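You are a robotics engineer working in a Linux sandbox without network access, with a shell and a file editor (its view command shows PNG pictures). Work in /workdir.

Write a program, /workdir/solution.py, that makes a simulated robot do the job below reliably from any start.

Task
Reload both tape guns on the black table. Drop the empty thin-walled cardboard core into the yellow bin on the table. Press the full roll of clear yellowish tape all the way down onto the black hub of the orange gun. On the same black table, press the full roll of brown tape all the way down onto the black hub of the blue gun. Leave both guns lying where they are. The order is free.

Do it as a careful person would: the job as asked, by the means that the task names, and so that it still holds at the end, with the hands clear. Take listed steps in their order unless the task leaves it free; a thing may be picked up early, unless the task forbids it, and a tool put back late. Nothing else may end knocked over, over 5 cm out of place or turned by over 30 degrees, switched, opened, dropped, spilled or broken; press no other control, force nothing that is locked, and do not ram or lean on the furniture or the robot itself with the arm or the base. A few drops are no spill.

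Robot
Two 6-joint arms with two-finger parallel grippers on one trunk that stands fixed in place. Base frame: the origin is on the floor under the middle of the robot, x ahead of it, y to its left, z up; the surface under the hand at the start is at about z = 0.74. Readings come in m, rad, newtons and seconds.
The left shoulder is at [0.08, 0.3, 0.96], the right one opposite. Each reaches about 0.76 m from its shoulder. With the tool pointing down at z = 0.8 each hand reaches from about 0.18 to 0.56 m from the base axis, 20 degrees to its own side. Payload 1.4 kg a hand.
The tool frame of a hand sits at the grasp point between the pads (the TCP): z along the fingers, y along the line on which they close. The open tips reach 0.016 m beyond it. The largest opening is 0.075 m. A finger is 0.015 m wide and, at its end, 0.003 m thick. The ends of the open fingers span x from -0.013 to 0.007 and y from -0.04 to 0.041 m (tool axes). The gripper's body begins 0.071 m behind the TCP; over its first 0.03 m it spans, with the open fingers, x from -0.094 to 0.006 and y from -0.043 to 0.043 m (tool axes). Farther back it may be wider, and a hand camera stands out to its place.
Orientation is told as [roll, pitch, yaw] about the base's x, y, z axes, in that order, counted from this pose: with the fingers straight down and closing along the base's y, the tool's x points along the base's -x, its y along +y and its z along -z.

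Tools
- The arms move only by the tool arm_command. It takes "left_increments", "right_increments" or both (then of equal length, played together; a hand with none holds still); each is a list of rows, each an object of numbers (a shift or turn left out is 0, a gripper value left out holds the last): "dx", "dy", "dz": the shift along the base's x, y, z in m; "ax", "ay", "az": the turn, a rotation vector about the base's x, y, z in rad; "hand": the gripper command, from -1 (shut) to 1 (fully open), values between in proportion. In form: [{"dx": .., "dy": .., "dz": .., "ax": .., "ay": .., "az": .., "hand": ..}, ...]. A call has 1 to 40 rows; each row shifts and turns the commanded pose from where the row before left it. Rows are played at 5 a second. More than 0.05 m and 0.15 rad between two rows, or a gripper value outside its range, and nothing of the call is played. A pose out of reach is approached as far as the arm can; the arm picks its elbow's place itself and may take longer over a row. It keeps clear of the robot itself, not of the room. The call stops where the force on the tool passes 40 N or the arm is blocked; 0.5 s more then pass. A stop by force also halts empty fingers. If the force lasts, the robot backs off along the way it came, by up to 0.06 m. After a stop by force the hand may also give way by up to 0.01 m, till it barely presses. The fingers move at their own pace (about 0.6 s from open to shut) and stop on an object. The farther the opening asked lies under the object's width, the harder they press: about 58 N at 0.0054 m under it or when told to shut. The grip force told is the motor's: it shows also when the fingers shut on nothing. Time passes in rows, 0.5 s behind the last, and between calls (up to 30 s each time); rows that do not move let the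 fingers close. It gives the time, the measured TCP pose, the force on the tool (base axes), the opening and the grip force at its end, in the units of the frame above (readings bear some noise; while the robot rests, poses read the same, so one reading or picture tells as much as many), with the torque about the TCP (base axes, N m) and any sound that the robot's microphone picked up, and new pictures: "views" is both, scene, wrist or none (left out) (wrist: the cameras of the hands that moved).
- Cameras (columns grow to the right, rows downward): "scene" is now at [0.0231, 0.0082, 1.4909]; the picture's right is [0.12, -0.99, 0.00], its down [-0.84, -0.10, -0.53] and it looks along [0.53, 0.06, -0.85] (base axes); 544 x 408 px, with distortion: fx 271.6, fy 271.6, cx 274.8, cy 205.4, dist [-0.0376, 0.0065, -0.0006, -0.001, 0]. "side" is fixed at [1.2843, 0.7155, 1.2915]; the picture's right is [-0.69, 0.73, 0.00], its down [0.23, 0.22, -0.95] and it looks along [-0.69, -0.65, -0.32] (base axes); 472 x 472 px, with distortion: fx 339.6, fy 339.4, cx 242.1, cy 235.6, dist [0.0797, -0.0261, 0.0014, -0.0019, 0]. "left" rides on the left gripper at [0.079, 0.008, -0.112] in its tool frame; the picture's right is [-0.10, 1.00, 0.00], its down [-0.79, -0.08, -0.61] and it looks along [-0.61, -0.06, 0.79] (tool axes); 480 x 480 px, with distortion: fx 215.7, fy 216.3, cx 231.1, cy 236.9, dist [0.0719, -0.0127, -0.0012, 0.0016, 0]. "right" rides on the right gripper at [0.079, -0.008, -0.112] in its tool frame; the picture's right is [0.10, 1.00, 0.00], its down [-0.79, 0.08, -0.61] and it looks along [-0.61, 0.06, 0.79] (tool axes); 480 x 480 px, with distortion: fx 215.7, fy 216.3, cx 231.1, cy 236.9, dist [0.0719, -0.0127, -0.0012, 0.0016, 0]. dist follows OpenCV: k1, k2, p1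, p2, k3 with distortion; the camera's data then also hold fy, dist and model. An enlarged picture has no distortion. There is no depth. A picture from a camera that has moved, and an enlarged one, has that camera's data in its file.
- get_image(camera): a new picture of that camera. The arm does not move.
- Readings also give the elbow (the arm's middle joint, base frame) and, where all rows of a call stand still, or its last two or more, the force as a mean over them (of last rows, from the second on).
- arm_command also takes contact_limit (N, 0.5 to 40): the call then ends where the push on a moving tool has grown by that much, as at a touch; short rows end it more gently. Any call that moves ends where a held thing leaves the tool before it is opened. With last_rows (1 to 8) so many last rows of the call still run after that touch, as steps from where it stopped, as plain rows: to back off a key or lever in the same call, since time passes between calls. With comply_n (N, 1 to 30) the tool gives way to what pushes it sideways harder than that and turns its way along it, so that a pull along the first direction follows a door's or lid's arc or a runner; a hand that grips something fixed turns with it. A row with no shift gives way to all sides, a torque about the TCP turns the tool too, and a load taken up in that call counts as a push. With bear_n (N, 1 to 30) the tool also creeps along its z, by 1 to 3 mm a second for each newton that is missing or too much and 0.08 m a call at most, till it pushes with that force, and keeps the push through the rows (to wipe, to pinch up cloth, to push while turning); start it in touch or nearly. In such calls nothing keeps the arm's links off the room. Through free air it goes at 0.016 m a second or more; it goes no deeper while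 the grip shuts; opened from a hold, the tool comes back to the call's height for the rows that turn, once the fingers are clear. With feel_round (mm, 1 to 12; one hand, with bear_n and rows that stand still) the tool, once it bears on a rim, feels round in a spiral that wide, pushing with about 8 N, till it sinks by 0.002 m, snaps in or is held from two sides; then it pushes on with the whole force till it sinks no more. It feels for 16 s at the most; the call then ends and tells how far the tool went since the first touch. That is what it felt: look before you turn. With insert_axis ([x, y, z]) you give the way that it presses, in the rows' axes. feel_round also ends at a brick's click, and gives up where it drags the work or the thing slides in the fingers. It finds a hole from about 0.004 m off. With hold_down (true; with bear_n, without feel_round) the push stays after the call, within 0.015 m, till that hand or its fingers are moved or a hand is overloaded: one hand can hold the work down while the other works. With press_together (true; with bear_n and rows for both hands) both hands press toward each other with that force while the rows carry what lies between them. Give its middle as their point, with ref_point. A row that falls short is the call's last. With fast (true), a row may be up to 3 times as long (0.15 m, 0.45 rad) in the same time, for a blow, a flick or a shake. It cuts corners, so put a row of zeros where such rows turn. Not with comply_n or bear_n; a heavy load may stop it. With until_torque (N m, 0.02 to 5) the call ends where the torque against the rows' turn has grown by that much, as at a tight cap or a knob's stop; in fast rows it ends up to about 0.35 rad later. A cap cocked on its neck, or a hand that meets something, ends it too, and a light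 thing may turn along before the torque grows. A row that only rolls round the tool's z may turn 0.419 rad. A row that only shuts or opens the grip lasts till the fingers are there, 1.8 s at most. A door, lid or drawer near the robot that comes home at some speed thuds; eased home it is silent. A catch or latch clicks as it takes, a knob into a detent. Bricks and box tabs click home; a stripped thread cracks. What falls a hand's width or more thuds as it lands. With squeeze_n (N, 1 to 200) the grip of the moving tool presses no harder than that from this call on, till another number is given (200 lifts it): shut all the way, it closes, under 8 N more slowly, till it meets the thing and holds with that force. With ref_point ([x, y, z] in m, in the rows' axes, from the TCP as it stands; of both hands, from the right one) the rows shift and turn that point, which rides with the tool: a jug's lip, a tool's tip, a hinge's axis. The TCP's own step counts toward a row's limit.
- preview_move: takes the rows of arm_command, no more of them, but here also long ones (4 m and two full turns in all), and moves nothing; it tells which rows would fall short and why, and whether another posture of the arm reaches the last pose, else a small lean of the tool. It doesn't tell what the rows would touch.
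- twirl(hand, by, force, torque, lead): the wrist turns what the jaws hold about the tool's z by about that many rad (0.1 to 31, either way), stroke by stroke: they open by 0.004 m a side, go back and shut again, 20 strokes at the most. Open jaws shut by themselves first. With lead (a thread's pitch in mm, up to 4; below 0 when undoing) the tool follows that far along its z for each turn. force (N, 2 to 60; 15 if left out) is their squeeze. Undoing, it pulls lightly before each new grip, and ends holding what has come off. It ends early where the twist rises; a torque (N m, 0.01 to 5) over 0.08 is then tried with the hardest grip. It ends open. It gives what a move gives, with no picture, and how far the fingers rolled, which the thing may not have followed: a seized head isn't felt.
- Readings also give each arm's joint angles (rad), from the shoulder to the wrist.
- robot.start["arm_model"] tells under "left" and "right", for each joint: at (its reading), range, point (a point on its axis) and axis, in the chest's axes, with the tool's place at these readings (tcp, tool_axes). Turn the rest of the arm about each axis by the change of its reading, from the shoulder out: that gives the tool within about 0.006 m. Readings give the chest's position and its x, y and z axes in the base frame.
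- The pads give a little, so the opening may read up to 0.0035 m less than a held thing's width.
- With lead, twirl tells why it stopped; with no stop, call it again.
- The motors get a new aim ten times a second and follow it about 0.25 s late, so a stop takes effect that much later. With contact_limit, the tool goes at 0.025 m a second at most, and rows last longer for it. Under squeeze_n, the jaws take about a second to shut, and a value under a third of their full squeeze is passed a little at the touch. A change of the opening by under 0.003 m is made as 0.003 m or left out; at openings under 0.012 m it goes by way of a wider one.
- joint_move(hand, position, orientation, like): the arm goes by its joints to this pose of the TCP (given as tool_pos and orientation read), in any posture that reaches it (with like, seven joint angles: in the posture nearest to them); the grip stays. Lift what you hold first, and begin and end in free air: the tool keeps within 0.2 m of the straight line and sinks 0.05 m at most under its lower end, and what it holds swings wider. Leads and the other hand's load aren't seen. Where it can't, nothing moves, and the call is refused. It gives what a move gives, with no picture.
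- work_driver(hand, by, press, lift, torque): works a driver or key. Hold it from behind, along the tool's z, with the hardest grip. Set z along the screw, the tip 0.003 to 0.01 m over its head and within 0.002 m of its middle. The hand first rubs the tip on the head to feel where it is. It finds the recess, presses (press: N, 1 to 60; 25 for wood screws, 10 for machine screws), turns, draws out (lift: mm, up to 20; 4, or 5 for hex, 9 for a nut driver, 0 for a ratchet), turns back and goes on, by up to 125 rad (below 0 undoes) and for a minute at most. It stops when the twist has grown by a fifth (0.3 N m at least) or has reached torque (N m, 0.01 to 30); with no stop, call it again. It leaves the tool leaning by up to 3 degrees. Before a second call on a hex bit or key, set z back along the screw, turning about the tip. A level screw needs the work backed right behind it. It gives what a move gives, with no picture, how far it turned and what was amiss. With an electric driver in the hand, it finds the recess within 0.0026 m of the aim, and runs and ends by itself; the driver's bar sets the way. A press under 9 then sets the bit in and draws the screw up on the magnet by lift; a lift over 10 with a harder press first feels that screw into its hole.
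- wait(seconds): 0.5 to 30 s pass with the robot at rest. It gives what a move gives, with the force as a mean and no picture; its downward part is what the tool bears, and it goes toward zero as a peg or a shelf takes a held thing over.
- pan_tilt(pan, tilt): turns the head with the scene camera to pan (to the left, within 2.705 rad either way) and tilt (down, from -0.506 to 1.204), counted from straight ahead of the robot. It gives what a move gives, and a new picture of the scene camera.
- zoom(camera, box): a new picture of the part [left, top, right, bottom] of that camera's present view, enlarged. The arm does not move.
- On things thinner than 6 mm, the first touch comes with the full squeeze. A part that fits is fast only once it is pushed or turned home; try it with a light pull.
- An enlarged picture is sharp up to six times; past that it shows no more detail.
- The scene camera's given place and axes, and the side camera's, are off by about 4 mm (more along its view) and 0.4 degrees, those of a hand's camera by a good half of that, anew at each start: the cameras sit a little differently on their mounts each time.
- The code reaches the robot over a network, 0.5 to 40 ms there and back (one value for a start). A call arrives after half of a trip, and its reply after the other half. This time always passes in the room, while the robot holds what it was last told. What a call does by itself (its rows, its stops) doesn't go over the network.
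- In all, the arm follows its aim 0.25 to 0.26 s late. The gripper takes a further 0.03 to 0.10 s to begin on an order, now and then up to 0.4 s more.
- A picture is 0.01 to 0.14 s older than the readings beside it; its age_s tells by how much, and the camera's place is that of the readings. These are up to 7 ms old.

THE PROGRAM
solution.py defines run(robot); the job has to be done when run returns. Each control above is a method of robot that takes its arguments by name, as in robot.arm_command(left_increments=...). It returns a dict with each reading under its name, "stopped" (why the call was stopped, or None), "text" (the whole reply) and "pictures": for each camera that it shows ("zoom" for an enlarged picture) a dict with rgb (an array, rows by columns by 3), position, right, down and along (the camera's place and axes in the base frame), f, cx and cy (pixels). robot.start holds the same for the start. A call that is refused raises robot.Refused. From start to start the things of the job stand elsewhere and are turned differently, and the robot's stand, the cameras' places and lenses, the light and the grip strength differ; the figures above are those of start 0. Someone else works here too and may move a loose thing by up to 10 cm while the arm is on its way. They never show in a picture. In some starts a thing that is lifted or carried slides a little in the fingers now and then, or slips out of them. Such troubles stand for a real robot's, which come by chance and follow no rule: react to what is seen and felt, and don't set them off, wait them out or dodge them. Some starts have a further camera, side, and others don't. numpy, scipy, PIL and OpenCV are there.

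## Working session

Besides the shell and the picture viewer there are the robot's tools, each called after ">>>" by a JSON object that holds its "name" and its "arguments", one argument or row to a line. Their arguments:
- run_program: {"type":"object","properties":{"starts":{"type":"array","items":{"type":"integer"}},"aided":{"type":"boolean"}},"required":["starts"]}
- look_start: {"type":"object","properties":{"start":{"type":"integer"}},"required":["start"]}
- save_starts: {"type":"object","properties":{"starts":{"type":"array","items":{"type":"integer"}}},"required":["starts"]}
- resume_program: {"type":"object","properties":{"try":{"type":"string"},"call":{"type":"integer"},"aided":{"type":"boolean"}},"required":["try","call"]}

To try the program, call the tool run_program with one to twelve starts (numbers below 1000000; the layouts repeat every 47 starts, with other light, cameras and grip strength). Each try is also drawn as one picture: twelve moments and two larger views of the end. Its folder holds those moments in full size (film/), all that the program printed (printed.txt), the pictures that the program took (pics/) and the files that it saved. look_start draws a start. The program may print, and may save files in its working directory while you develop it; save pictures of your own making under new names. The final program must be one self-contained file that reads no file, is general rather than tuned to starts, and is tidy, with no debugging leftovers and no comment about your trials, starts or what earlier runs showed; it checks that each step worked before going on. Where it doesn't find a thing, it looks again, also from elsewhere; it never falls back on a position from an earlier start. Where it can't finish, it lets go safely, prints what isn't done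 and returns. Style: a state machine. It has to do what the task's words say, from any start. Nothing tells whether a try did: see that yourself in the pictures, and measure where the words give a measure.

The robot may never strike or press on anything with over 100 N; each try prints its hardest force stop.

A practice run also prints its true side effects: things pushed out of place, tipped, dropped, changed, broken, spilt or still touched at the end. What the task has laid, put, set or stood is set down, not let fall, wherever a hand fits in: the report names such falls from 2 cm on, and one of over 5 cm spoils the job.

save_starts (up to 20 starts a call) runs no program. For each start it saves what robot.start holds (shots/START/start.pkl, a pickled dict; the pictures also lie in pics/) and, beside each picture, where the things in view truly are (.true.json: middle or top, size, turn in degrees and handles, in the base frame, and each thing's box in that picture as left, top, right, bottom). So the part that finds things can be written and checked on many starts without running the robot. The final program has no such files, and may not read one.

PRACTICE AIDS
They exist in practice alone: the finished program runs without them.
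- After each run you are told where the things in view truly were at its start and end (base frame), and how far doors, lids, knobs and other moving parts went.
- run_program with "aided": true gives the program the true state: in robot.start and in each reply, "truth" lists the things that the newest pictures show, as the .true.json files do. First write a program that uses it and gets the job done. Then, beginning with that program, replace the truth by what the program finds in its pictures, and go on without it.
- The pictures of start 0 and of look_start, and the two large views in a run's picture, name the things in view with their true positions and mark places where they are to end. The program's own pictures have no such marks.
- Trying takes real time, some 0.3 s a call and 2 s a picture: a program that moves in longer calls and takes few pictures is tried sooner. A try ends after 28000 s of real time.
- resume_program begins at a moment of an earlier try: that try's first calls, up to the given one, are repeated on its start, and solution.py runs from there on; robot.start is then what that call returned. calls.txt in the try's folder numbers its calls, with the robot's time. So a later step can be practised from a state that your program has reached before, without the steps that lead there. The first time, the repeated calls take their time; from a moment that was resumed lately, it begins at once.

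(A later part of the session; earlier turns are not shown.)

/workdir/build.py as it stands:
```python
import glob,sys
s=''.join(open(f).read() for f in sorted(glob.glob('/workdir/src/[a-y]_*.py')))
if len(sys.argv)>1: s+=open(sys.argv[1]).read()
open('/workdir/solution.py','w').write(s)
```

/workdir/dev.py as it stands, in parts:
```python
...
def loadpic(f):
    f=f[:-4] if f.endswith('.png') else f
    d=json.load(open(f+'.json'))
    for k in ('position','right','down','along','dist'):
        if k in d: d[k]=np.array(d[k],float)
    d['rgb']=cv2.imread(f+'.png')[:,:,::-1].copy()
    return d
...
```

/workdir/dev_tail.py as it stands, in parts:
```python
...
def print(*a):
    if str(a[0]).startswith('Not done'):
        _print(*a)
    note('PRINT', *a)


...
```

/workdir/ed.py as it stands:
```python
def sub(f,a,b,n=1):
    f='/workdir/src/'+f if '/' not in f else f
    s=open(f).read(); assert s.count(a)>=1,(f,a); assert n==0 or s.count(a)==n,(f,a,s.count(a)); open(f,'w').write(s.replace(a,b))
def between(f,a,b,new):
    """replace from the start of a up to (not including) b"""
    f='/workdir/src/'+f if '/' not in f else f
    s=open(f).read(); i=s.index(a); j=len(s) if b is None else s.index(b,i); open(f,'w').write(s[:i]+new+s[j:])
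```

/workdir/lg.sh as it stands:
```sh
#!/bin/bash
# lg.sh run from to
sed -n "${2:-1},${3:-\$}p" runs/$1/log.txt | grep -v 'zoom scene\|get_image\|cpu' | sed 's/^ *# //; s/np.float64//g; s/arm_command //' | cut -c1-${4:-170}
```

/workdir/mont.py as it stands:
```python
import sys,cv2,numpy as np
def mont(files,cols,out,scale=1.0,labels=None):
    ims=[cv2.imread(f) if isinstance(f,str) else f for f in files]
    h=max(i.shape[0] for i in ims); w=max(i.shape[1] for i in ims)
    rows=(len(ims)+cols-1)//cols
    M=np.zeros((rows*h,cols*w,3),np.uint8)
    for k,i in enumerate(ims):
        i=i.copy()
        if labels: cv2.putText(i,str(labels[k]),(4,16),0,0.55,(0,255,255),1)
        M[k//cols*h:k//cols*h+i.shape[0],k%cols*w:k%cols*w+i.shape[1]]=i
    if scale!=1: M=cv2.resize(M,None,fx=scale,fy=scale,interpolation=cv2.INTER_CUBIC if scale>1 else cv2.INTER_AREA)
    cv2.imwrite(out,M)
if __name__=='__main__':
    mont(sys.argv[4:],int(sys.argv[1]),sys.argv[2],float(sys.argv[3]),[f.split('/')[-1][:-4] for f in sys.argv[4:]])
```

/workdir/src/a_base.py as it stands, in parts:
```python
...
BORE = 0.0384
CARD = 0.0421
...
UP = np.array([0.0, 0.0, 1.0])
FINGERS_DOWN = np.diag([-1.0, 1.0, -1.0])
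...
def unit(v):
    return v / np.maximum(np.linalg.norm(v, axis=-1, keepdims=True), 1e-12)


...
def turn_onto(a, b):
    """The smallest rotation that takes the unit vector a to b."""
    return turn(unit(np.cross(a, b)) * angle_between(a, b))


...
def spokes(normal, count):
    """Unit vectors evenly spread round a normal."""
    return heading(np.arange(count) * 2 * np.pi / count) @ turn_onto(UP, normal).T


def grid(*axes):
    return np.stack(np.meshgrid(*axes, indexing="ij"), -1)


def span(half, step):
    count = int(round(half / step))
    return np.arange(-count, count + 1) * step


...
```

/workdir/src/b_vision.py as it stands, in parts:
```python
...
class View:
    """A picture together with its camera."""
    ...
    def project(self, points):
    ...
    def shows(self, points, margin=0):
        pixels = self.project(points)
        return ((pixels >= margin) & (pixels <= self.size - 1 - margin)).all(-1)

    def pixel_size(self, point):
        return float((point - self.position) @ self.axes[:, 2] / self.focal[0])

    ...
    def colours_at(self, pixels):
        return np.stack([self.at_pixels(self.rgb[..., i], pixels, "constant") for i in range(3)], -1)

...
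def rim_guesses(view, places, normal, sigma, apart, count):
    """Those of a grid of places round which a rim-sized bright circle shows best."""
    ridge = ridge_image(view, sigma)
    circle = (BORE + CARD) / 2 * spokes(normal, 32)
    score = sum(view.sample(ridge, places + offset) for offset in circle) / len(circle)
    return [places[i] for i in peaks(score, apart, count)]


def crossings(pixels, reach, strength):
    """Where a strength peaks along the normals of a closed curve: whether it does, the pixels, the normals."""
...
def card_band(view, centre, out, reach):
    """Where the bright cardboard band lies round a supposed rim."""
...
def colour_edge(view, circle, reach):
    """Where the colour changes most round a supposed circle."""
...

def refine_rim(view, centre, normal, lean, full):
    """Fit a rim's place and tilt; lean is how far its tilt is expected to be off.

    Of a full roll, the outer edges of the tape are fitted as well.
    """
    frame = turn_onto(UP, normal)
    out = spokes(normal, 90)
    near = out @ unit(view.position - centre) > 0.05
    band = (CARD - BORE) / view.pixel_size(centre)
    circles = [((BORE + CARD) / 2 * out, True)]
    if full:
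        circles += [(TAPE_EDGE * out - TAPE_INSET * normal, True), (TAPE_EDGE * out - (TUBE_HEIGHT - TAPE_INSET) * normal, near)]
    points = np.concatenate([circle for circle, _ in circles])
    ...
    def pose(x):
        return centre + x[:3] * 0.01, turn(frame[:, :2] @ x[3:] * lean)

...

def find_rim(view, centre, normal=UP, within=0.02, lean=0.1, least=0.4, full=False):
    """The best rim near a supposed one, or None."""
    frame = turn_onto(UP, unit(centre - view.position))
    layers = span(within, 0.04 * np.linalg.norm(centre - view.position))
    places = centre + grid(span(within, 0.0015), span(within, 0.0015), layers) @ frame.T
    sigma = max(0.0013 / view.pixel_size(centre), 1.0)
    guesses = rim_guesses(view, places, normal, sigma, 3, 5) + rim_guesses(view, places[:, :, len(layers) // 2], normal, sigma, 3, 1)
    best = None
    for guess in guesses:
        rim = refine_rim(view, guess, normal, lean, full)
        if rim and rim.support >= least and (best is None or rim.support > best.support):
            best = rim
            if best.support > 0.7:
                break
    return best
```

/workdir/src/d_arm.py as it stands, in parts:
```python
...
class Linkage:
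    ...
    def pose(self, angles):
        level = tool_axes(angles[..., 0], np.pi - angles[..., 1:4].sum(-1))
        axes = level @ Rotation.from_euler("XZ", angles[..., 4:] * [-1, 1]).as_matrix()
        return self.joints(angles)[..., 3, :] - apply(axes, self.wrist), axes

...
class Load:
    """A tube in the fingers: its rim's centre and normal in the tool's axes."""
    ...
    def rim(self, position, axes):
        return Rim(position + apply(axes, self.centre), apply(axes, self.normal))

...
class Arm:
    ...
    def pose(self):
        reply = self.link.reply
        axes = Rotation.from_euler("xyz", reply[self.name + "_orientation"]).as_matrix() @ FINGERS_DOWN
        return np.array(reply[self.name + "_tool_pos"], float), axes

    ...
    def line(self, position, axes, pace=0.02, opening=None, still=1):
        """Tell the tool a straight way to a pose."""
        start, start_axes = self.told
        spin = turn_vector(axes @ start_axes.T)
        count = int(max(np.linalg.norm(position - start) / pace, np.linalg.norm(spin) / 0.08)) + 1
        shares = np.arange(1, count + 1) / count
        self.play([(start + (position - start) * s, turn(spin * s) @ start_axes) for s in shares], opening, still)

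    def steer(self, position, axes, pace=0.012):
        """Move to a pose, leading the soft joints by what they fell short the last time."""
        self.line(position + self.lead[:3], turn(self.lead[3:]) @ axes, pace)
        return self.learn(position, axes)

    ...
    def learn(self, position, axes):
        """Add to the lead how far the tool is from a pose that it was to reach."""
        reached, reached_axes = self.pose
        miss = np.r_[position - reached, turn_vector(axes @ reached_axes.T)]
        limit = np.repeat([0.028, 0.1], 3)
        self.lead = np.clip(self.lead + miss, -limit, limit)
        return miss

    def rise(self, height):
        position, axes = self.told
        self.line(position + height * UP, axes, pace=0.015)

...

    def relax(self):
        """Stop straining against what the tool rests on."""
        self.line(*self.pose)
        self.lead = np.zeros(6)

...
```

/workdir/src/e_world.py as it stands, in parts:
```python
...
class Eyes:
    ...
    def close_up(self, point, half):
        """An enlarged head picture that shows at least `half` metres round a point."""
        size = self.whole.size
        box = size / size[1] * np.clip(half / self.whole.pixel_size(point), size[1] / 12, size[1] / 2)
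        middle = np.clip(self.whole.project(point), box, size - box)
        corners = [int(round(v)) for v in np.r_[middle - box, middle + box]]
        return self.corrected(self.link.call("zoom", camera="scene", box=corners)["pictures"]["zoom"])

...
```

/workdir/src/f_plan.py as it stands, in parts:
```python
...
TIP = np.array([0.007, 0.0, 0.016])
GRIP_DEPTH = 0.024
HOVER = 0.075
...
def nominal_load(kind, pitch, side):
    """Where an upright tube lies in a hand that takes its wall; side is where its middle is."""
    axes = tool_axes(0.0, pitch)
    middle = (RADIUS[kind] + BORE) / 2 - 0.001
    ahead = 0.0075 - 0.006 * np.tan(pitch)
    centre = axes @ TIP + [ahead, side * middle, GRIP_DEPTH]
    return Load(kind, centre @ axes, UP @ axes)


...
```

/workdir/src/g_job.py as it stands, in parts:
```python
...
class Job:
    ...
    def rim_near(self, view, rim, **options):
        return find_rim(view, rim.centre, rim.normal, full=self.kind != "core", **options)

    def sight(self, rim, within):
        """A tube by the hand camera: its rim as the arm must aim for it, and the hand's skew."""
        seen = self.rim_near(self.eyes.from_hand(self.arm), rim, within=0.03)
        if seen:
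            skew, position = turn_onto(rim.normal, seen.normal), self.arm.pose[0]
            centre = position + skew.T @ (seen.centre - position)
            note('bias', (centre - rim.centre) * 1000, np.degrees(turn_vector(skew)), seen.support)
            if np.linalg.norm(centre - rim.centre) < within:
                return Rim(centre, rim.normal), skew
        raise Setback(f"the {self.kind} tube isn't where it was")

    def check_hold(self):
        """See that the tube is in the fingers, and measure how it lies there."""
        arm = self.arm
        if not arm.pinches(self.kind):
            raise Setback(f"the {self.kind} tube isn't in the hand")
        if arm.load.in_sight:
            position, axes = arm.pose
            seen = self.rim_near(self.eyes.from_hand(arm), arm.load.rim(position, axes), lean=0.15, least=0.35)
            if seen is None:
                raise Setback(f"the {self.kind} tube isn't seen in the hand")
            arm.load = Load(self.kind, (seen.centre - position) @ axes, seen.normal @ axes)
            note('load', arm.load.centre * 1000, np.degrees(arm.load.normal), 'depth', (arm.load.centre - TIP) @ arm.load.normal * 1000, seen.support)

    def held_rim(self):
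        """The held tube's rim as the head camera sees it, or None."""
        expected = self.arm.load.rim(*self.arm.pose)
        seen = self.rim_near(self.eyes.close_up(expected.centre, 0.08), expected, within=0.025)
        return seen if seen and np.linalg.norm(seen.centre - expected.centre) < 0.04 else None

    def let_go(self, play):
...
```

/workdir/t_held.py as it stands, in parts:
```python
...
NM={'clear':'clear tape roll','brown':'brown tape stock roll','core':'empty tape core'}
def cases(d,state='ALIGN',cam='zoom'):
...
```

```bash
cd /workdir; n=$(grep -n "APPROACH brown" runs/013_start14/log.txt | head -1 | cut -d: -f1); ./lg.sh 013_start14 $n 500 150
```

```text
===== APPROACH brown
112 r n37 t155.5 pos[0.6365, -0.0223, 0.889] gap 0.0437 F[-0.3, -0.8, 0.9]
bias [-4.3  4.8  1.8] [ 1.5 -0.3  0. ] 0.7
114 r n5 t157.4 pos[0.6327, -0.0194, 0.8441] gap 0.0437 F[0.6, 0.3, 2.1]
bias [-0.3  1.5 -0.1] [ 1.7 -0.   0. ] 0.547
116 r n5 t159.6 pos[0.6319, -0.0174, 0.805] gap 0.0437 F[-2.0, -1.7, 2.4]
miss [-0.6  0.7 -0.4] [ -2.4   1.3 -10.8   0.8  16.1   1.3]
===== GRASP brown
117 r n4 t161.1 pos[0.6337, -0.0144, 0.8069] gap 0.0216 F[-4.4, -2.0, 2.4]
   TRUE brown [0.631, 0.028, 0.777] t1 yNone
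118 r n5 t162.7 pos[0.6192, -0.0229, 0.814] gap 0.0213 F[1.8, 1.1, -4.9]
   TRUE brown [0.616, 0.018, 0.778] t2 yNone
===== ALIGN brown
119 r n14 t166.1 pos[0.6945, -0.1512, 0.9167] gap 0.0210 F[7.5, 1.2, -1.6]
   TRUE brown [0.676, -0.111, 0.883] t3 yNone
new paint blue 0 112
align [-18.9 -13.9 106.7] [0.7 2.9] 0.78
122 r n4 t167.7 pos[0.7071, -0.1422, 0.9235] gap 0.0210 F[3.2, 0.9, -3.6]
   TRUE brown [0.689, -0.101, 0.891] t0 yNone
align [ -5.1  -2.6 114.4] [0.1 0.5] 0.794
124 r n3 t169.0 pos[0.7103, -0.1409, 0.9167] gap 0.0210 F[-8.9, -1.8, -4.0]
   TRUE brown [0.692, -0.1, 0.885] t0 yNone
align [ -1.5  -1.5 108.3] [-0.   0.2] 0.753
126 r n3 t170.3 pos[0.7145, -0.1389, 0.9053] gap 0.0210 F[-0.2, -0.8, -0.8]
   TRUE brown [0.697, -0.099, 0.873] t0 yNone
align [ 3.4 -0.1 96.9] [-0.5  0.1] 0.794
128 r n3 t171.6 pos[0.715, -0.139, 0.8922] gap 0.0210 F[-5.7, -0.8, -3.3]
   TRUE brown [0.697, -0.098, 0.86] t0 yNone
align [ 2.8  0.5 84.3] [ 0.1 -0.1] 0.825
130 r n2 t172.7 pos[0.7108, -0.1394, 0.8744] gap 0.0210 F[-7.3, -1.6, -5.1]
   TRUE brown [0.693, -0.098, 0.841] t0 yNone | Bhub [0.692, -0.099, 0.747] tNone y-134.0
align [-0.5  0.2 64.9] [-0.2 -0.1] 0.848
===== MOUNT brown
132 r n3 t174.0 pos[0.7123, -0.1391, 0.8719] gap 0.0210 F[8.5, 1.9, -2.4]
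   TRUE brown [0.695, -0.098, 0.839] t1 yNone | Bhub [0.693, -0.098, 0.746] tNone y-135.0
133 r n3 t175.1 pos[0.7141, -0.1378, 0.8698] gap 0.0210 F[9.2, 1.7, -0.2]
   TRUE brown [0.697, -0.096, 0.837] t2 yNone | Bhub [0.697, -0.096, 0.746] tNone y-137.0
134 r n3 t176.3 pos[0.7163, -0.1364, 0.8693] gap 0.0210 F[8.4, 1.7, 1.5]
   TRUE brown [0.7, -0.095, 0.837] t3 yNone | Bhub [0.701, -0.094, 0.746] tNone y-140.0
135 r n3 t177.4 pos[0.7179, -0.1355, 0.8657] gap 0.0210 F[4.4, 0.3, 0.1]
   TRUE brown [0.702, -0.093, 0.834] t4 yNone | Bhub [0.703, -0.092, 0.746] tNone y-141.0
136 r n3 t178.5 pos[0.7185, -0.1343, 0.8597] gap 0.0210 F[2.3, 0.5, 0.3]
   TRUE brown [0.703, -0.093, 0.828] t4 yNone | Bhub [0.704, -0.091, 0.746] tNone y-142.0
137 r n3 t179.7 pos[0.7184, -0.1347, 0.8543] gap 0.0210 F[-1.4, -0.7, 1.8]
   TRUE brown [0.703, -0.093, 0.823] t4 yNone | Bhub [0.705, -0.091, 0.746] tNone y-142.0
138 r n3 t180.8 pos[0.7191, -0.1343, 0.8469] gap 0.0210 F[1.3, 0.2, 1.5]
   TRUE brown [0.703, -0.092, 0.816] t5 yNone
139 r n3 t181.9 pos[0.72, -0.1341, 0.8431] gap 0.0210 F[0.8, 1.0, 2.0]
   TRUE brown [0.704, -0.092, 0.813] t5 yNone | Bhub [0.707, -0.09, 0.746] tNone y-143.0
140 r n3 t183.1 pos[0.7216, -0.1335, 0.8415] gap 0.0210 F[-2.1, -1.0, 3.1]
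   TRUE brown [0.706, -0.091, 0.812] t6 yNone | Bhub [0.709, -0.09, 0.746] tNone y-144.0
141 r n3 t184.2 pos[0.7233, -0.1329, 0.8404] gap 0.0210 F[-0.8, -1.3, 5.3]
   TRUE brown [0.708, -0.091, 0.811] t6 yNone | Bhub [0.711, -0.089, 0.746] tNone y-144.0
mount left 6.875
142 r n2 t185.1 pos[0.7231, -0.133, 0.8415] gap 0.0210 F[2.4, 0.1, 0.1]
143 r n4 t186.7 pos[0.7231, -0.1331, 0.8414] gap 0.0339 F[1.0, -0.3, 0.7]
   TRUE brown [0.714, -0.087, 0.782] t0 yNone | Bhub [0.713, -0.087, 0.746] tNone y-145.0
144 r n6 t188.4 pos[0.7217, -0.1331, 0.8863] gap 0.0339 F[0.3, 0.6, -1.8]
===== SURVEY brown
145 r n31 t195.2 pos[0.0928, -0.5597, 0.9745] gap 0.0339 F[0.8, -2.6, 0.7]
146 pan_tilt {'pan': 0.0, 'tilt': 0.95}
world {'clear': ([475.8, -233.0, 818.5], (0.2)), 'brown': ([717.2, -88.0, 819.6], (0.1))} {'orange': [475.5, -233.5], 'blue': [719.5, -88.0]} ([0.589,
===== CHOOSE brown
===== PRESS brown
151 r n33 t205.9 pos[0.6795, -0.0817, 0.9174] gap 0.0750 F[5.8, 2.8, 2.0]
bias [-5.3  4.2  0.9] [ 1.6 -0.6  0. ] 0.772
153 r n6 t207.8 pos[0.6757, -0.0775, 0.8728] gap 0.0750 F[0.3, -0.6, 1.3]
bias [ 0.1  1.1 -0.5] [ 1.7 -0.4  0. ] 0.592
155 r n4 t209.7 pos[0.6751, -0.0749, 0.8462] gap 0.0750 F[-0.6, -0.1, 0.8]
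156 r n3 t210.8 pos[0.6754, -0.0746, 0.8347] gap 0.0750 F[4.5, 1.9, 0.4]
157 r n3 t211.9 pos[0.679, -0.0729, 0.8331] gap 0.0750 F[-0.4, -0.5, 4.0]
158 r n3 t213.1 pos[0.6836, -0.0706, 0.8321] gap 0.0750 F[-3.3, -2.7, 3.8]
159 r n3 t214.2 pos[0.6863, -0.0693, 0.8296] gap 0.0750 F[-2.4, -1.7, 4.8]
160 r n3 t215.3 pos[0.6903, -0.0677, 0.8282] gap 0.0750 F[-3.5, -1.4, 5.5]
161 r n3 t216.5 pos[0.6949, -0.0669, 0.8272] gap 0.0750 F[-4.8, -2.2, 6.1]
162 r n3 t217.6 pos[0.6995, -0.0656, 0.827] gap 0.0750 F[-3.8, -3.2, 7.0]
163 r n3 t218.7 pos[0.7042, -0.0638, 0.8271] gap 0.0748 F[-1.1, -0.7, 7.2]
pressed 7.2 [28.9 12.4 -7. ]
164 r n5 t220.3 pos[0.7056, -0.0631, 0.8312] gap 0.0750 F[10.6, 4.5, -2.6]
165 r n6 t222.0 pos[0.7001, -0.0656, 0.8732] gap 0.0750 F[0.1, -0.6, -3.0]
===== SURVEY brown
166 r n37 t229.9 pos[0.0895, -0.559, 0.975] gap 0.0750 F[1.4, -2.7, 1.5]
167 pan_tilt {'pan': 0.0, 'tilt': 0.95}
world {'clear': ([475.8, -233.0, 818.5], (0.2)), 'brown': ([717.4, -88.0, 819.4], (0.1))} {'orange': [475.5, -233.5], 'blue': [719.5, -88.0]} ([0.588,
===== CHOOSE brown
```

```bash
cd /workdir; ./lg.sh 013_start4 145 162; ./lg.sh 013_start11 14 28;  ./lg.sh 013_start14 14 27; ./lg.sh 013_start5 183 196; ls runs/013_start4/pics/*right.png | xargs -n1 basename | tr '\n' ' '
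```

```text
errand clear right pitch 35 side 1 yaw -30 cost 1.636 hub None
===== APPROACH clear
77 r n21 t105.4 pos[0.6189, -0.471, 0.8773] gap 0.0459 F[5.7, -1.8, 1.8]
bias [-8.3 -4.  10.3] [-2.8 -3.8 -0. ] 0.933
79 r n3 t106.7 pos[0.613, -0.475, 0.8495] gap 0.0459 F[6.1, -3.1, -0.4]
80 r n2 t107.6 pos[0.6138, -0.4756, 0.8542] gap 0.0459 F[4.8, -1.0, -0.7]
bias [-1.8 -0.2  1.3] [-2.9 -3.8 -0. ] 0.884
82 r n5 t109.5 pos[0.6169, -0.4768, 0.838] gap 0.0459 F[-0.4, -0.9, 2.1]
83 r n3 t110.6 pos[0.6097, -0.4747, 0.8132] gap 0.0459 F[-1.9, -0.1, 1.2]
84 r n2 t111.5 pos[0.6104, -0.4754, 0.814] gap 0.0459 F[-2.6, 0.8, 0.4]
SETBACK the clear tube isn't where it was
PRINT approach: the clear tube isn't where it was
===== RECOVER clear
9 pan_tilt {'pan': -0.9089790938432645, 'tilt': 0.95}
errand core right pitch 35 side 1 yaw 80 cost 2.088 bin None
===== APPROACH core
11 r n33 t21.7 pos[0.3828, -0.229, 0.8853] gap 0.0300 F[-0.3, 0.0, 2.3]
bias [-1.6 -2.3 -5.7] [-1.7  1.2 -0. ] 1.0
13 r n5 t23.4 pos[0.3786, -0.2242, 0.8404] gap 0.0300 F[2.4, 0.3, 1.4]
   TRUE core [0.368, -0.162, 0.776] t0 yNone
bias [26.6 51.6 -0.5] [-1.6  1.1 -0. ] 0.789
SETBACK the core tube isn't where it was
PRINT approach: the core tube isn't where it was
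===== RECOVER core
9 pan_tilt {'pan': -0.8620085867677335, 'tilt': 0.95}
errand core right pitch 40 side 1 yaw 80 cost 2.066 bin None
===== APPROACH core
11 r n33 t22.1 pos[0.2655, -0.1335, 0.8847] gap 0.0297 F[0.2, -0.1, 1.8]
bias [-3.4 -5.5  1.3] [ 1.8  3.9 -0. ] 0.422
13 r n5 t23.9 pos[0.2609, -0.1397, 0.8459] gap 0.0297 F[-1.1, 1.2, 1.9]
   TRUE core [0.216, -0.211, 0.776] t0 yNone
SETBACK the core tube isn't where it was
PRINT approach: the core tube isn't where it was
===== RECOVER core
96 pan_tilt {'pan': 0.3276501909634219, 'tilt': 0.95}
errand brown left pitch 25 side -1 yaw 30 cost 0.163 hub None
===== APPROACH brown
98 l n15 t126.6 pos[0.3456, 0.4823, 0.8859] gap 0.0441 F[0.1, -0.1, 1.6]
bias [  6.9 -12.4 -11.4] [-2.8  4.4 -0. ] 0.762
100 l n6 t128.5 pos[0.3502, 0.4675, 0.8338] gap 0.0441 F[-1.2, 0.8, 1.2]
   TRUE brown [0.424, 0.502, 0.776] t0 yNone
SETBACK the brown tube isn't where it was
PRINT approach: the brown tube isn't where it was
===== RECOVER brown
000_right.png 014_right.png 016_right.png 018_right.png 022_right.png 026_right.png 046_right.png 049_right.png 054_right.png 058_right.png 062_right.png 091_right.png 095_right.png 099_right.png 114_right.png 118_right.png 121_right.png 135_right.png 137_right.png 141_right.png 155_right.png 157_right.png 161_right.png 174_right.png 176_right.png 181_right.png 
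```

```bash
cd /workdir; python3 - <<'EOF'
import cv2,numpy as np
from mont import mont
fs=['runs/013_start4/pics/%s_right.png'%n for n in ('054','058','062','099')]+['runs/013_start14/pics/014_right.png']
import glob
fs.append(sorted(glob.glob('runs/013_start14/pics/*_right.png'))[-3])
ims=[(255*(cv2.imread(f)/255.)**0.6).astype(np.uint8) for f in fs]
mont(ims,3,'v/a.png',1.0,[f[9:] for f in fs])
EOF
```

```text
(no output)
```

View /workdir/v/a.png

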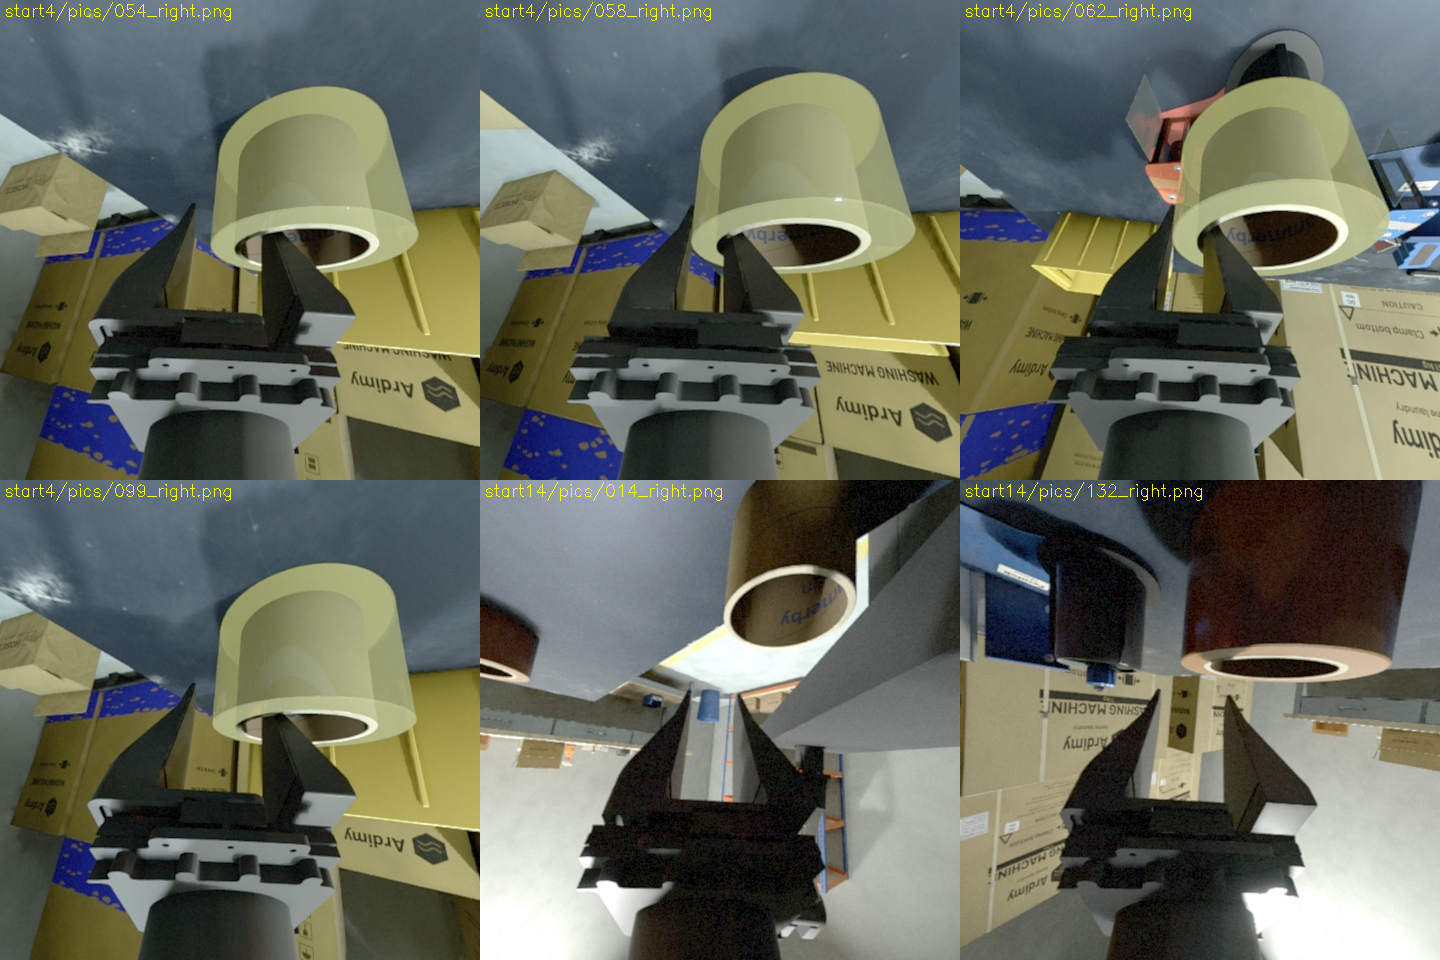

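```bash
cd /workdir; cat > t_hand.py <<'EOF'
from t_held import *
import time
def job(a):
    p,st,t=a
    v=View(loadpic(p)); c=np.array(t['centre'])+0.036*UP
    if v.position[2]-c[2]<0.028 or not v.shows(c,30): return None
    out=[]; t0=time.process_time()
    for k in range(2):
        rng=np.random.default_rng(sum(map(ord,p))+k)
        r=find_rim(v,c+rng.uniform(-.005,.005,3),UP,within=0.03,least=0.1,full=st[1]!='core')
        out.append(np.r_[np.zeros(5),0] if r is None else np.r_[(r.centre-c)*1000,np.degrees(r.normal[:2]),r.support*100])
    return np.array(out),(v.position[2]-c[2])*1000,(time.process_time()-t0)/2
if __name__=='__main__':
    from multiprocessing import Pool
    C=[c for d in sorted(sum((glob.glob(f'runs/{a}') for a in sys.argv[1:]),[])) for s in ('APPROACH','GRASP','ALIGN','PRESS','DROP') for cam in ('left','right') for c in cases(d,s,cam)]
    with Pool(2) as P: R=P.map(job,C)
    try: best=pickle.load(open('hand_best.pkl','rb'))
    except Exception: best={}
    bad=n=0; T=[]
    for c,r in zip(C,R):
        if r is None: continue
        o,h,t=r; T.append(t); b=o[o[:,5].argmax()]
        if c[0] not in best or b[5]>best[c[0]][5]: best[c[0]]=b
        b=best[c[0]]
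        for x in o:
            n+=1
            if np.linalg.norm(x[:3]-b[:3])>3 or x[5]<42:
                bad+=1
                if bad<25: print(c[0][5:],c[1][0][:3],c[1][1],'h',round(h),x,'best',b)
    print(bad,'of',n,'cpu',np.mean(T),np.max(T)); pickle.dump(best,open('hand_best.pkl','wb'))
EOF
time python3 t_hand.py '012_start*' '013_start*'
```

```text
012_start11/pics/183_left.png GRA brown h 51 [ 4.9  4.4  7.3  5.3  1.3 39.5] best [ 4.9  4.3  7.3  5.3  1.3 41.7]
012_start11/pics/183_left.png GRA brown h 51 [ 4.9  4.3  7.3  5.3  1.3 41.7] best [ 4.9  4.3  7.3  5.3  1.3 41.7]
012_start4/pics/052_right.png APP clear h 56 [16.  -5.5  7.3  0.9  3.6 24.6] best [16.  -5.5  7.3  0.9  3.6 24.6]
012_start4/pics/052_right.png APP clear h 56 [16.  -5.4  7.2  0.9  3.5 24.6] best [16.  -5.5  7.3  0.9  3.6 24.6]
013_start14/pics/014_right.png APP core h 105 [-3.4 -3.8  5.4  4.1 -1.7 42.2] best [-3.3 -0.3 -0.4  1.3  1.5 46.7]
013_start14/pics/016_right.png APP core h 65 [-4.4 -0.3  1.4  2.6  0.8 28.9] best [-4.4 -0.3  1.4  2.6  0.8 28.9]
013_start14/pics/016_right.png APP core h 65 [-4.5 -2.2  2.5  1.7  0.7 27.8] best [-4.4 -0.3  1.4  2.6  0.8 28.9]
013_start4/pics/054_right.png APP clear h 47 [13.5 -8.2  8.5 -0.1  2.1 21.4] best [13.5 -8.2  8.5 -0.1  2.1 21.4]
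013_start4/pics/054_right.png APP clear h 47 [13.5 -8.2  8.5 -0.1  2.  21.4] best [13.5 -8.2  8.5 -0.1  2.1 21.4]
013_start4/pics/099_right.png APP clear h 37 [-22.   -5.3  13.6  -1.9   1.7  24.1] best [-5.4 -2.8 10.5 -3.8  2.7 68.6]
013_start4/pics/121_right.png APP clear h 37 [11.8 -9.5  9.5 -0.6  1.1 22.3] best [11.8 -9.5  9.5 -0.6  1.1 22.3]
013_start4/pics/121_right.png APP clear h 37 [ 1.6 -9.9 10.8  0.3 -0.1 21.5] best [11.8 -9.5  9.5 -0.6  1.1 22.3]
013_start4/pics/141_right.png APP clear h 39 [ 1.3 -8.8 10.9  1.   0.2 22.4] best [ 1.3 -8.8 10.9  1.   0.2 22.4]
013_start4/pics/141_right.png APP clear h 39 [ 0.2 -8.3 10.3  1.9 -0.5 22.4] best [ 1.3 -8.8 10.9  1.   0.2 22.4]
013_start4/pics/161_right.png APP clear h 39 [-19.7  -5.8  12.8  -2.3   1.2  22.9] best [12.7 -9.5  9.4 -0.7  0.1 26.3]
013_start4/pics/161_right.png APP clear h 39 [12.7 -9.5  9.4 -0.7  0.1 26.3] best [12.7 -9.5  9.4 -0.7  0.1 26.3]
013_start5/pics/138_left.png GRA brown h 71 [  8.7  -8.8 -10.9   6.8   5.   35. ] best [ 4.3 -8.6 -7.9  7.7  4.7 49.6]
013_start5/pics/022_right.png GRA core h 33 [ 4.6 -3.5 -6.4  1.8  0.  68.9] best [-90.6 309.4  28.   -0.1   0.7  92.2]
18 of 516 cpu 0.17161853312403097 0.6390379354999993
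real	0m51.377s
user	1m35.028s
sys	0m0.882s
```

```bash
cd /workdir; cat > /tmp/d.py <<'EOF'
from t_held import *
log=pickle.load(open('runs/013_start4/log.pkl','rb'))
r=log[52][2]; print(log[52][:2])
ax=Rotation.from_euler('xyz',r['right_orientation']).as_matrix()@FINGERS_DOWN; pos=np.array(r['right_tool_pos'])
L=Load('clear',np.array([-4.4,46,-9.6])/1000,unit(np.radians([-28.1,-1.2,-49.9])))
e=L.rim(pos,ax); v=View(loadpic('runs/013_start4/pics/062_right.png'))
for full in (0,1):
  for w in (.02,.03):
    s=find_rim(v,e.centre,e.normal,within=w,lean=.15,least=.1,full=full)
    print(full,w,(s.centre-pos)@ax*1000,np.degrees(s.normal@ax),s.support)
t=[t for t in r['truth'] if t['name']==NM['clear']][0]
s=find_rim(v,np.array(t['centre'])+.036*UP,UP,within=.03,full=True); print((s.centre-pos)@ax*1000,np.degrees(s.normal@ax),s.support,((s.centre-pos)@ax-TIP)@(s.normal@ax))
EOF
PYTHONPATH=. python3 /tmp/d.py
```

```text
Traceback (most recent call last):
  File "/tmp/d.py", line 1, in <module>
    from t_held import *
  File "/workdir/t_held.py", line 3, in <module>
    from solution import *
  File "/workdir/solution.py", line 11, in <module>
    import cv2
ModuleNotFoundError: No module named 'cv2'
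```

```bash
cd /workdir; cp /tmp/d.py d_.py; python3 d_.py
```

```text
('get_image', {'camera': 'right'})Traceback (most recent call last):
  File "/workdir/d_.py", line 4, in <module>
    ax=Rotation.from_euler('xyz',r['right_orientation']).as_matrix()@FINGERS_DOWN; pos=np.array(r['right_tool_pos'])
                                 ~^^^^^^^^^^^^^^^^^^^^^
KeyError: 'right_orientation'
```

```bash
cd /workdir; sed -i "s/^r=log\[52\]\[2\];/r={**log[50][2],**log[52][2]};/" d_.py; python3 d_.py
```

```text
('get_image', {'camera': 'right'})
0 0.02 [  7.5  31.2 -22.5] [-26.1   0.  -51. ] 0.4444444444444444
0 0.03 [-3.6 46.8 -5.6] [-23.4  -1.4 -52.3] 0.6
1 0.02 [  6.3  32.5 -21.4] [-25.5   0.5 -51.3] 0.25
1 0.03 [  6.3  32.5 -21.4] [-25.5   0.5 -51.3] 0.25
[-3.3 46.2 -6.2] [-23.4  -1.4 -52.3] 0.7008928571428571 0.02334169911517377
```

```bash
cd /workdir; cat > /tmp/e.py <<'EOF'
import sys; sys.path.insert(0,'/workdir')
from ed import *
between('b_vision.py','def find_rim(',None,'''def find_rim(view, centre, normal=UP, within=0.02, least=0.4, full=False, lean=0.0):
    """The best rim near a supposed one, or None; with lean, tilts that far from the supposed one are tried too."""
    frame = turn_onto(UP, unit(centre - view.position))
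    layers = span(within, 0.04 * np.linalg.norm(centre - view.position))
    places = centre + grid(span(within, 0.0015), span(within, 0.0015), layers) @ frame.T
    sigma = max(0.0013 / view.pixel_size(centre), 1.0)
    tilts = [normal] + ([*unit(normal + 0.5 * lean * spokes(normal, 6)), *unit(normal + lean * spokes(normal, 10))] if lean else [])
    best = None
    for tilt in tilts:
        guesses = rim_guesses(view, places, tilt, sigma, 3, 3) + rim_guesses(view, places[:, :, len(layers) // 2], tilt, sigma, 3, 1)
        for guess in guesses:
            rim = refine_rim(view, guess, tilt, full)
            if rim and rim.support >= (best.support if best else least) and np.linalg.norm(rim.centre - centre) < 2 * within:
                best = rim
                if best.support > 0.7:
                    return best
        if best and best.support > 0.55:
            break
    return best
''')
sub('b_vision.py','def refine_rim(view, centre, normal, lean, full):','def refine_rim(view, centre, normal, full):')
sub('b_vision.py','''    """Fit a rim's place and tilt; lean is how far its tilt is expected to be off.

    Of a full roll, the outer edges of the tape are fitted as well.
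    """''','''    """Fit a rim's place and tilt; of a full roll, the outer edges of the tape are fitted as well."""''')
sub('b_vision.py','x[3:] * lean)','x[3:] * 0.12)')
sub('g_job.py','rim, within=0.03)','rim, within=0.03, lean=0.12)')
sub('g_job.py','lean=0.15, least=0.35)','least=0.35, lean=0.2)')
sub('g_job.py','''        seen = self.rim_near(self.eyes.close_up(expected.centre, 0.08), expected, within=0.025)
        return seen if seen and np.linalg.norm(seen.centre - expected.centre) < 0.04 else None
''','''        return self.rim_near(self.eyes.close_up(expected.centre, 0.08), expected, within=0.025, lean=0.2)
''')
EOF
python3 /tmp/e.py; python3 build.py dev_tail.py; sed -i "s/least=0.1,full/least=0.1,lean=0.12,full/" t_hand.py; python3 - <<'EOF'
import pickle
b=pickle.load(open('hand_best.pkl','rb')); b={k:v for k,v in b.items() if abs(v[:3]).max()<50}; pickle.dump(b,open('hand_best.pkl','wb'))
EOF
time python3 t_hand.py '012_start*' '013_start*'; sed -i 's/lean=.15/lean=.2/' d_.py; python3 d_.py
```

```text
012_start11/pics/183_left.png GRA brown h 51 [ 4.9  4.3  7.3  5.3  1.3 42. ] best [ 4.9  4.3  7.3  5.3  1.3 42. ]
012_start11/pics/183_left.png GRA brown h 51 [ 4.9  4.3  7.3  5.3  1.3 41.7] best [ 4.9  4.3  7.3  5.3  1.3 42. ]
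013_start14/pics/016_right.png APP core h 65 [-4.5 -2.5  2.7  1.5  0.7 28.9] best [-4.5 -3.   3.   1.2  0.6 30. ]
013_start14/pics/016_right.png APP core h 65 [-4.5 -3.   3.   1.2  0.6 30. ] best [-4.5 -3.   3.   1.2  0.6 30. ]
4 of 516 cpu 0.27771363942829447 4.941072706
('get_image', {'camera': 'right'})
0 0.02 [-2.9 45.7 -6.7] [-23.6  -1.2 -52.2] 0.6111111111111112
0 0.03 [-2.9 45.7 -6.7] [-23.6  -1.2 -52.2] 0.6111111111111112
1 0.02 [-3.3 46.2 -6.2] [-23.4  -1.5 -52.3] 0.7085201793721974
1 0.03 [-3.3 46.2 -6.2] [-23.4  -1.5 -52.3] 0.7085201793721974
[-3.3 46.2 -6.2] [-23.4  -1.4 -52.3] 0.7008928571428571 0.02334174343056726
real	1m27.629s
user	2m30.584s
sys	0m1.020s
```

```bash
cd /workdir; cat > /tmp/e.py <<'EOF'
import sys; sys.path.insert(0,'/workdir')
from ed import *
between('b_vision.py','def card_band(','def colour_edge(','''def card_band(view, centre, out, reach):
    """Where the cardboard band lies round a supposed rim: brighter than the bore, and unlike what is outside."""
    inner, outer = view.project(centre + BORE * out), view.project(centre + CARD * out)

    def strength(pixels, across):
        width = ((outer - inner)[:, None] * across).sum(-1, keepdims=True)
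        half, outward = np.maximum(abs(width) / 2, 1.0), np.sign(width) * across
        bore, first, last, beyond = (view.colours_at(pixels + offset * outward)
                                     for offset in (-half - 0.9, 0.9 - half, half - 0.9, half + 0.9))
        rise, fall = first.min(-1) - bore.min(-1), last.min(-1) - beyond.min(-1)
        fall = np.maximum(fall, 0.25 * np.linalg.norm(last - beyond, axis=-1) * (half[..., 0] > 1.7))
        return np.sqrt(np.maximum(rise, 0) * fall), 5 + 0.07 * first.min(-1)

    return crossings((inner + outer) / 2, reach, strength)


''')
EOF
python3 /tmp/e.py; python3 build.py dev_tail.py; time python3 t_hand.py '012_start*' '013_start*'; python3 t_held.py '011_start*' '012_start*'; cat t_rim.py | head -40
```

```text
012_start11/pics/183_left.png GRA brown h 51 [ 4.9  4.3  7.3  5.3  1.3 42. ] best [ 4.9  4.3  7.3  5.3  1.3 42. ]
012_start11/pics/183_left.png GRA brown h 51 [ 4.9  4.3  7.3  5.3  1.3 41.3] best [ 4.9  4.3  7.3  5.3  1.3 42. ]
2 of 516 cpu 0.28110833787209305 6.0120294265
runs/011_start1 10 none 0 med [ 7.3  2.5 -3.4] err q [0.9 1.2 1.3] supp min 76.0
runs/011_start3 10 none 0 med [5.5 0.  9. ] err q [0.7 1.1 1.1] supp min 78.0
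runs/011_start4 10 none 0 med [ 9.7 -0.9 -4.5] err q [0.7 1.2 1.3] supp min 72.0
runs/011_start5 10 none 0 med [-6.3  1.3 -6.2] err q [0.4 1.  1.1] supp min 80.0
runs/011_start7 10 none 0 med [ 2.  -1.4 -1.6] err q [1.1 1.6 2. ] supp min 73.0
runs/011_start8 10 none 0 med [ 1.8 -0.2 -6.7] err q [0.9 1.3 1.4] supp min 78.0
runs/012_start1 11 none 0 med [ 7.1  1.7 -3.7] err q [1.2 2.6 2.8] supp min 78.0
runs/012_start11 18 none 0 med [-2.7  1.9 -3.2] err q [0.5 0.8 0.9] supp min 69.0
runs/012_start14 43 none 0 med [ -1.8   0.2 -10.5] err q [0.6 1.  1.6] supp min 59.0
runs/012_start2 10 none 0 med [  0.7   1.6 -16.2] err q [0.8 1.1 1.7] supp min 74.0
runs/012_start4 14 none 0 med [ 9.3 -2.4 -4.8] err q [0.8 3.4 4. ] supp min 74.0
runs/012_start6 11 none 0 med [-4.4 -4.6  0.4] err q [1.1 3.2 3.9] supp min 73.0
0 of 167
from solution import *
from dev import loadpic,truth
import glob,time
np.set_printoptions(suppress=True,linewidth=200)
N={'core':'empty tape core','clear':'clear tape roll','brown':'brown tape stock roll'}
for r in sorted(glob.glob('runs/008_*')):
    T=truth(int(r.split('start')[1]))
    ov=View(loadpic(sorted(glob.glob(r+'/pics/*scene.png'))[-1]))
    t=time.time()
    places=grid(np.arange(0.12,0.95,0.0025),np.arange(-0.8,0.8,0.0025),[0.812])[:,:,0]
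    G=rim_guesses(ov,places,UP,0.7,15,5); t=time.time()-t
    C={k:np.array(T[n]['centre'])+[0,0,0.036] for k,n in N.items()}
    print(r,'%.2fs'%t,[min((round(gap_xy(g,c)*1e3),k) for k,c in C.items()) for g in G])
    z=sorted(glob.glob(r+'/pics/*zoom.png'))
    for i,k in enumerate(N):
        v=View(loadpic(z[i])); t=time.time(); rim=find_rim(v,C[k]); t=time.time()-t
        col=np.median(v.colours(rim.centre+0.049*spokes(UP,36)),0); card=np.median(v.colours(rim.centre+0.040*spokes(UP,36)),0)
        print('  ',k,np.round((rim.centre-C[k])*1e3,1),np.round(np.degrees(rim.normal[:2]),2),'%.2f %.2fs'%(rim.support,t),'along %.1f'%((rim.centre-C[k])@unit(C[k]-v.position)*1e3),col.round(),card.round(),(col/card).round(2))
real	1m33.832s
user	2m32.293s
sys	0m0.895s
```

```bash
cd /workdir; cat > /tmp/e.py <<'EOF'
import sys; sys.path.insert(0,'/workdir')
from ed import *
between('d_arm.py','    def rise(self, height):','    def relax(','''    def take_lead(self):
        """Take the lead from what the tool is told now; gives the tool's pose."""
        self.lead = np.zeros(6)
        self.learn(*self.told)
        return self.pose

    def rise(self, height):
        """Go straight up, at first in short steps that hold the tool to its line."""
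        position, axes = self.take_lead()
        for step in (0.01, 0.02, height):
            self.steer(position + step * UP, axes, pace=0.015)

    def push_down(self, distance, force):
        """Sink straight by a distance, or until the tool presses with a force; gives the distance left."""
        position, axes = self.take_lead()
        left, ordered, lift = distance, 0.0, self.lead[2]
        while left > 0.003:
            lag = ordered - (distance - left)
            if lag > 0.06 or (lag > 0.012 and self.push > force):
                break
            ordered += min(left, 0.01)
            self.lead[2] = lift
            self.steer(position - ordered * UP, axes, pace=0.006)
            left = distance - (position[2] - self.pose[0][2])
        return left

''')
sub('d_arm.py','limit = np.repeat([0.028, 0.1], 3)','limit = np.repeat([0.035, 0.1], 3)')
sub('f_plan.py','GRIP_DEPTH = 0.024','GRIP_LENGTH = 0.026')
sub('f_plan.py','''    ahead = 0.0075 - 0.006 * np.tan(pitch)
    centre = axes @ TIP + [ahead, side * middle, GRIP_DEPTH]
''','''    ahead = 0.009 * np.cos(pitch) - GRIP_LENGTH * np.sin(pitch) / 2
    centre = axes @ TIP + [ahead, side * middle, GRIP_LENGTH * np.cos(pitch)]
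''')
EOF
python3 /tmp/e.py; python3 build.py dev_tail.py; python3 t_plan.py $(seq 0 46) | grep -i "none\|\[\|inf\|p[456].* pr"
```

```text
 1 | core r p40 s+1 c2.2  pitch50 sink0.12 | clear r p25 s+1 c0.4  pr0.1 | brown l p25 s-1 c0.5  pr0.1
 2 | core r p40 s+1 c2.9  pitch70 sink0.08 | clear r p25 s+1 c0.4  pr0.0 | brown l p25 s-1 c0.2  pr0.0
 4 | core r p40 s+1 c4.0  pitch80 sink0.04 | clear r p30 s+1 c0.9  pr0.0 | brown l p25 s-1 c0.3  pr0.1
11 | core r p35 s+1 c2.1  pitch50 sink0.10 | clear r p20 s-1 c0.7  pr0.0 | brown l p40 s-1 c1.5 [0.59 0.06 0.77] pr1.2
12 | core r p40 s+1 c2.8  pitch60 sink0.10 | clear r p25 s+1 c0.3  pr0.0 | brown l p25 s-1 c0.3  pr0.1
13 | core r p40 s+1 c3.2  pitch70 sink0.08 | clear r p25 s+1 c0.6  pr0.1 | brown l p20 s-1 c0.3  pr0.1
14 | core r p40 s+1 c2.1  pitch50 sink0.12 | clear r p20 s-1 c0.5  pr0.0 | brown r p55 s+1 c4.1  pr1.2
16 | core r p40 s+1 c2.6  pitch60 sink0.08 | clear r p25 s+1 c0.2  pr0.0 | brown l p25 s-1 c0.2  pr0.1
26 | core r p40 s+1 c1.8  pitch50 sink0.12 | clear r p20 s+1 c0.3  pr0.0 | brown l p25 s-1 c0.3  pr0.1
34 | core r p40 s+1 c3.1  pitch60 sink0.10 | clear r p25 s+1 c0.4  pr0.1 | brown l p25 s-1 c0.3  pr0.1
38 | core r p40 s+1 c2.7  pitch60 sink0.10 | clear r p25 s+1 c1.0  pr0.1 | brown l p25 s-1 c0.2  pr0.0
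39 | core r p40 s+1 c2.3  pitch50 sink0.10 | clear r p25 s+1 c0.2  pr0.0 | brown l p25 s-1 c0.3  pr0.1
45 | core r p40 s+1 c3.0  pitch60 sink0.08 | clear r p25 s+1 c0.4  pr0.0 | brown l p25 s-1 c0.5  pr0.1
```

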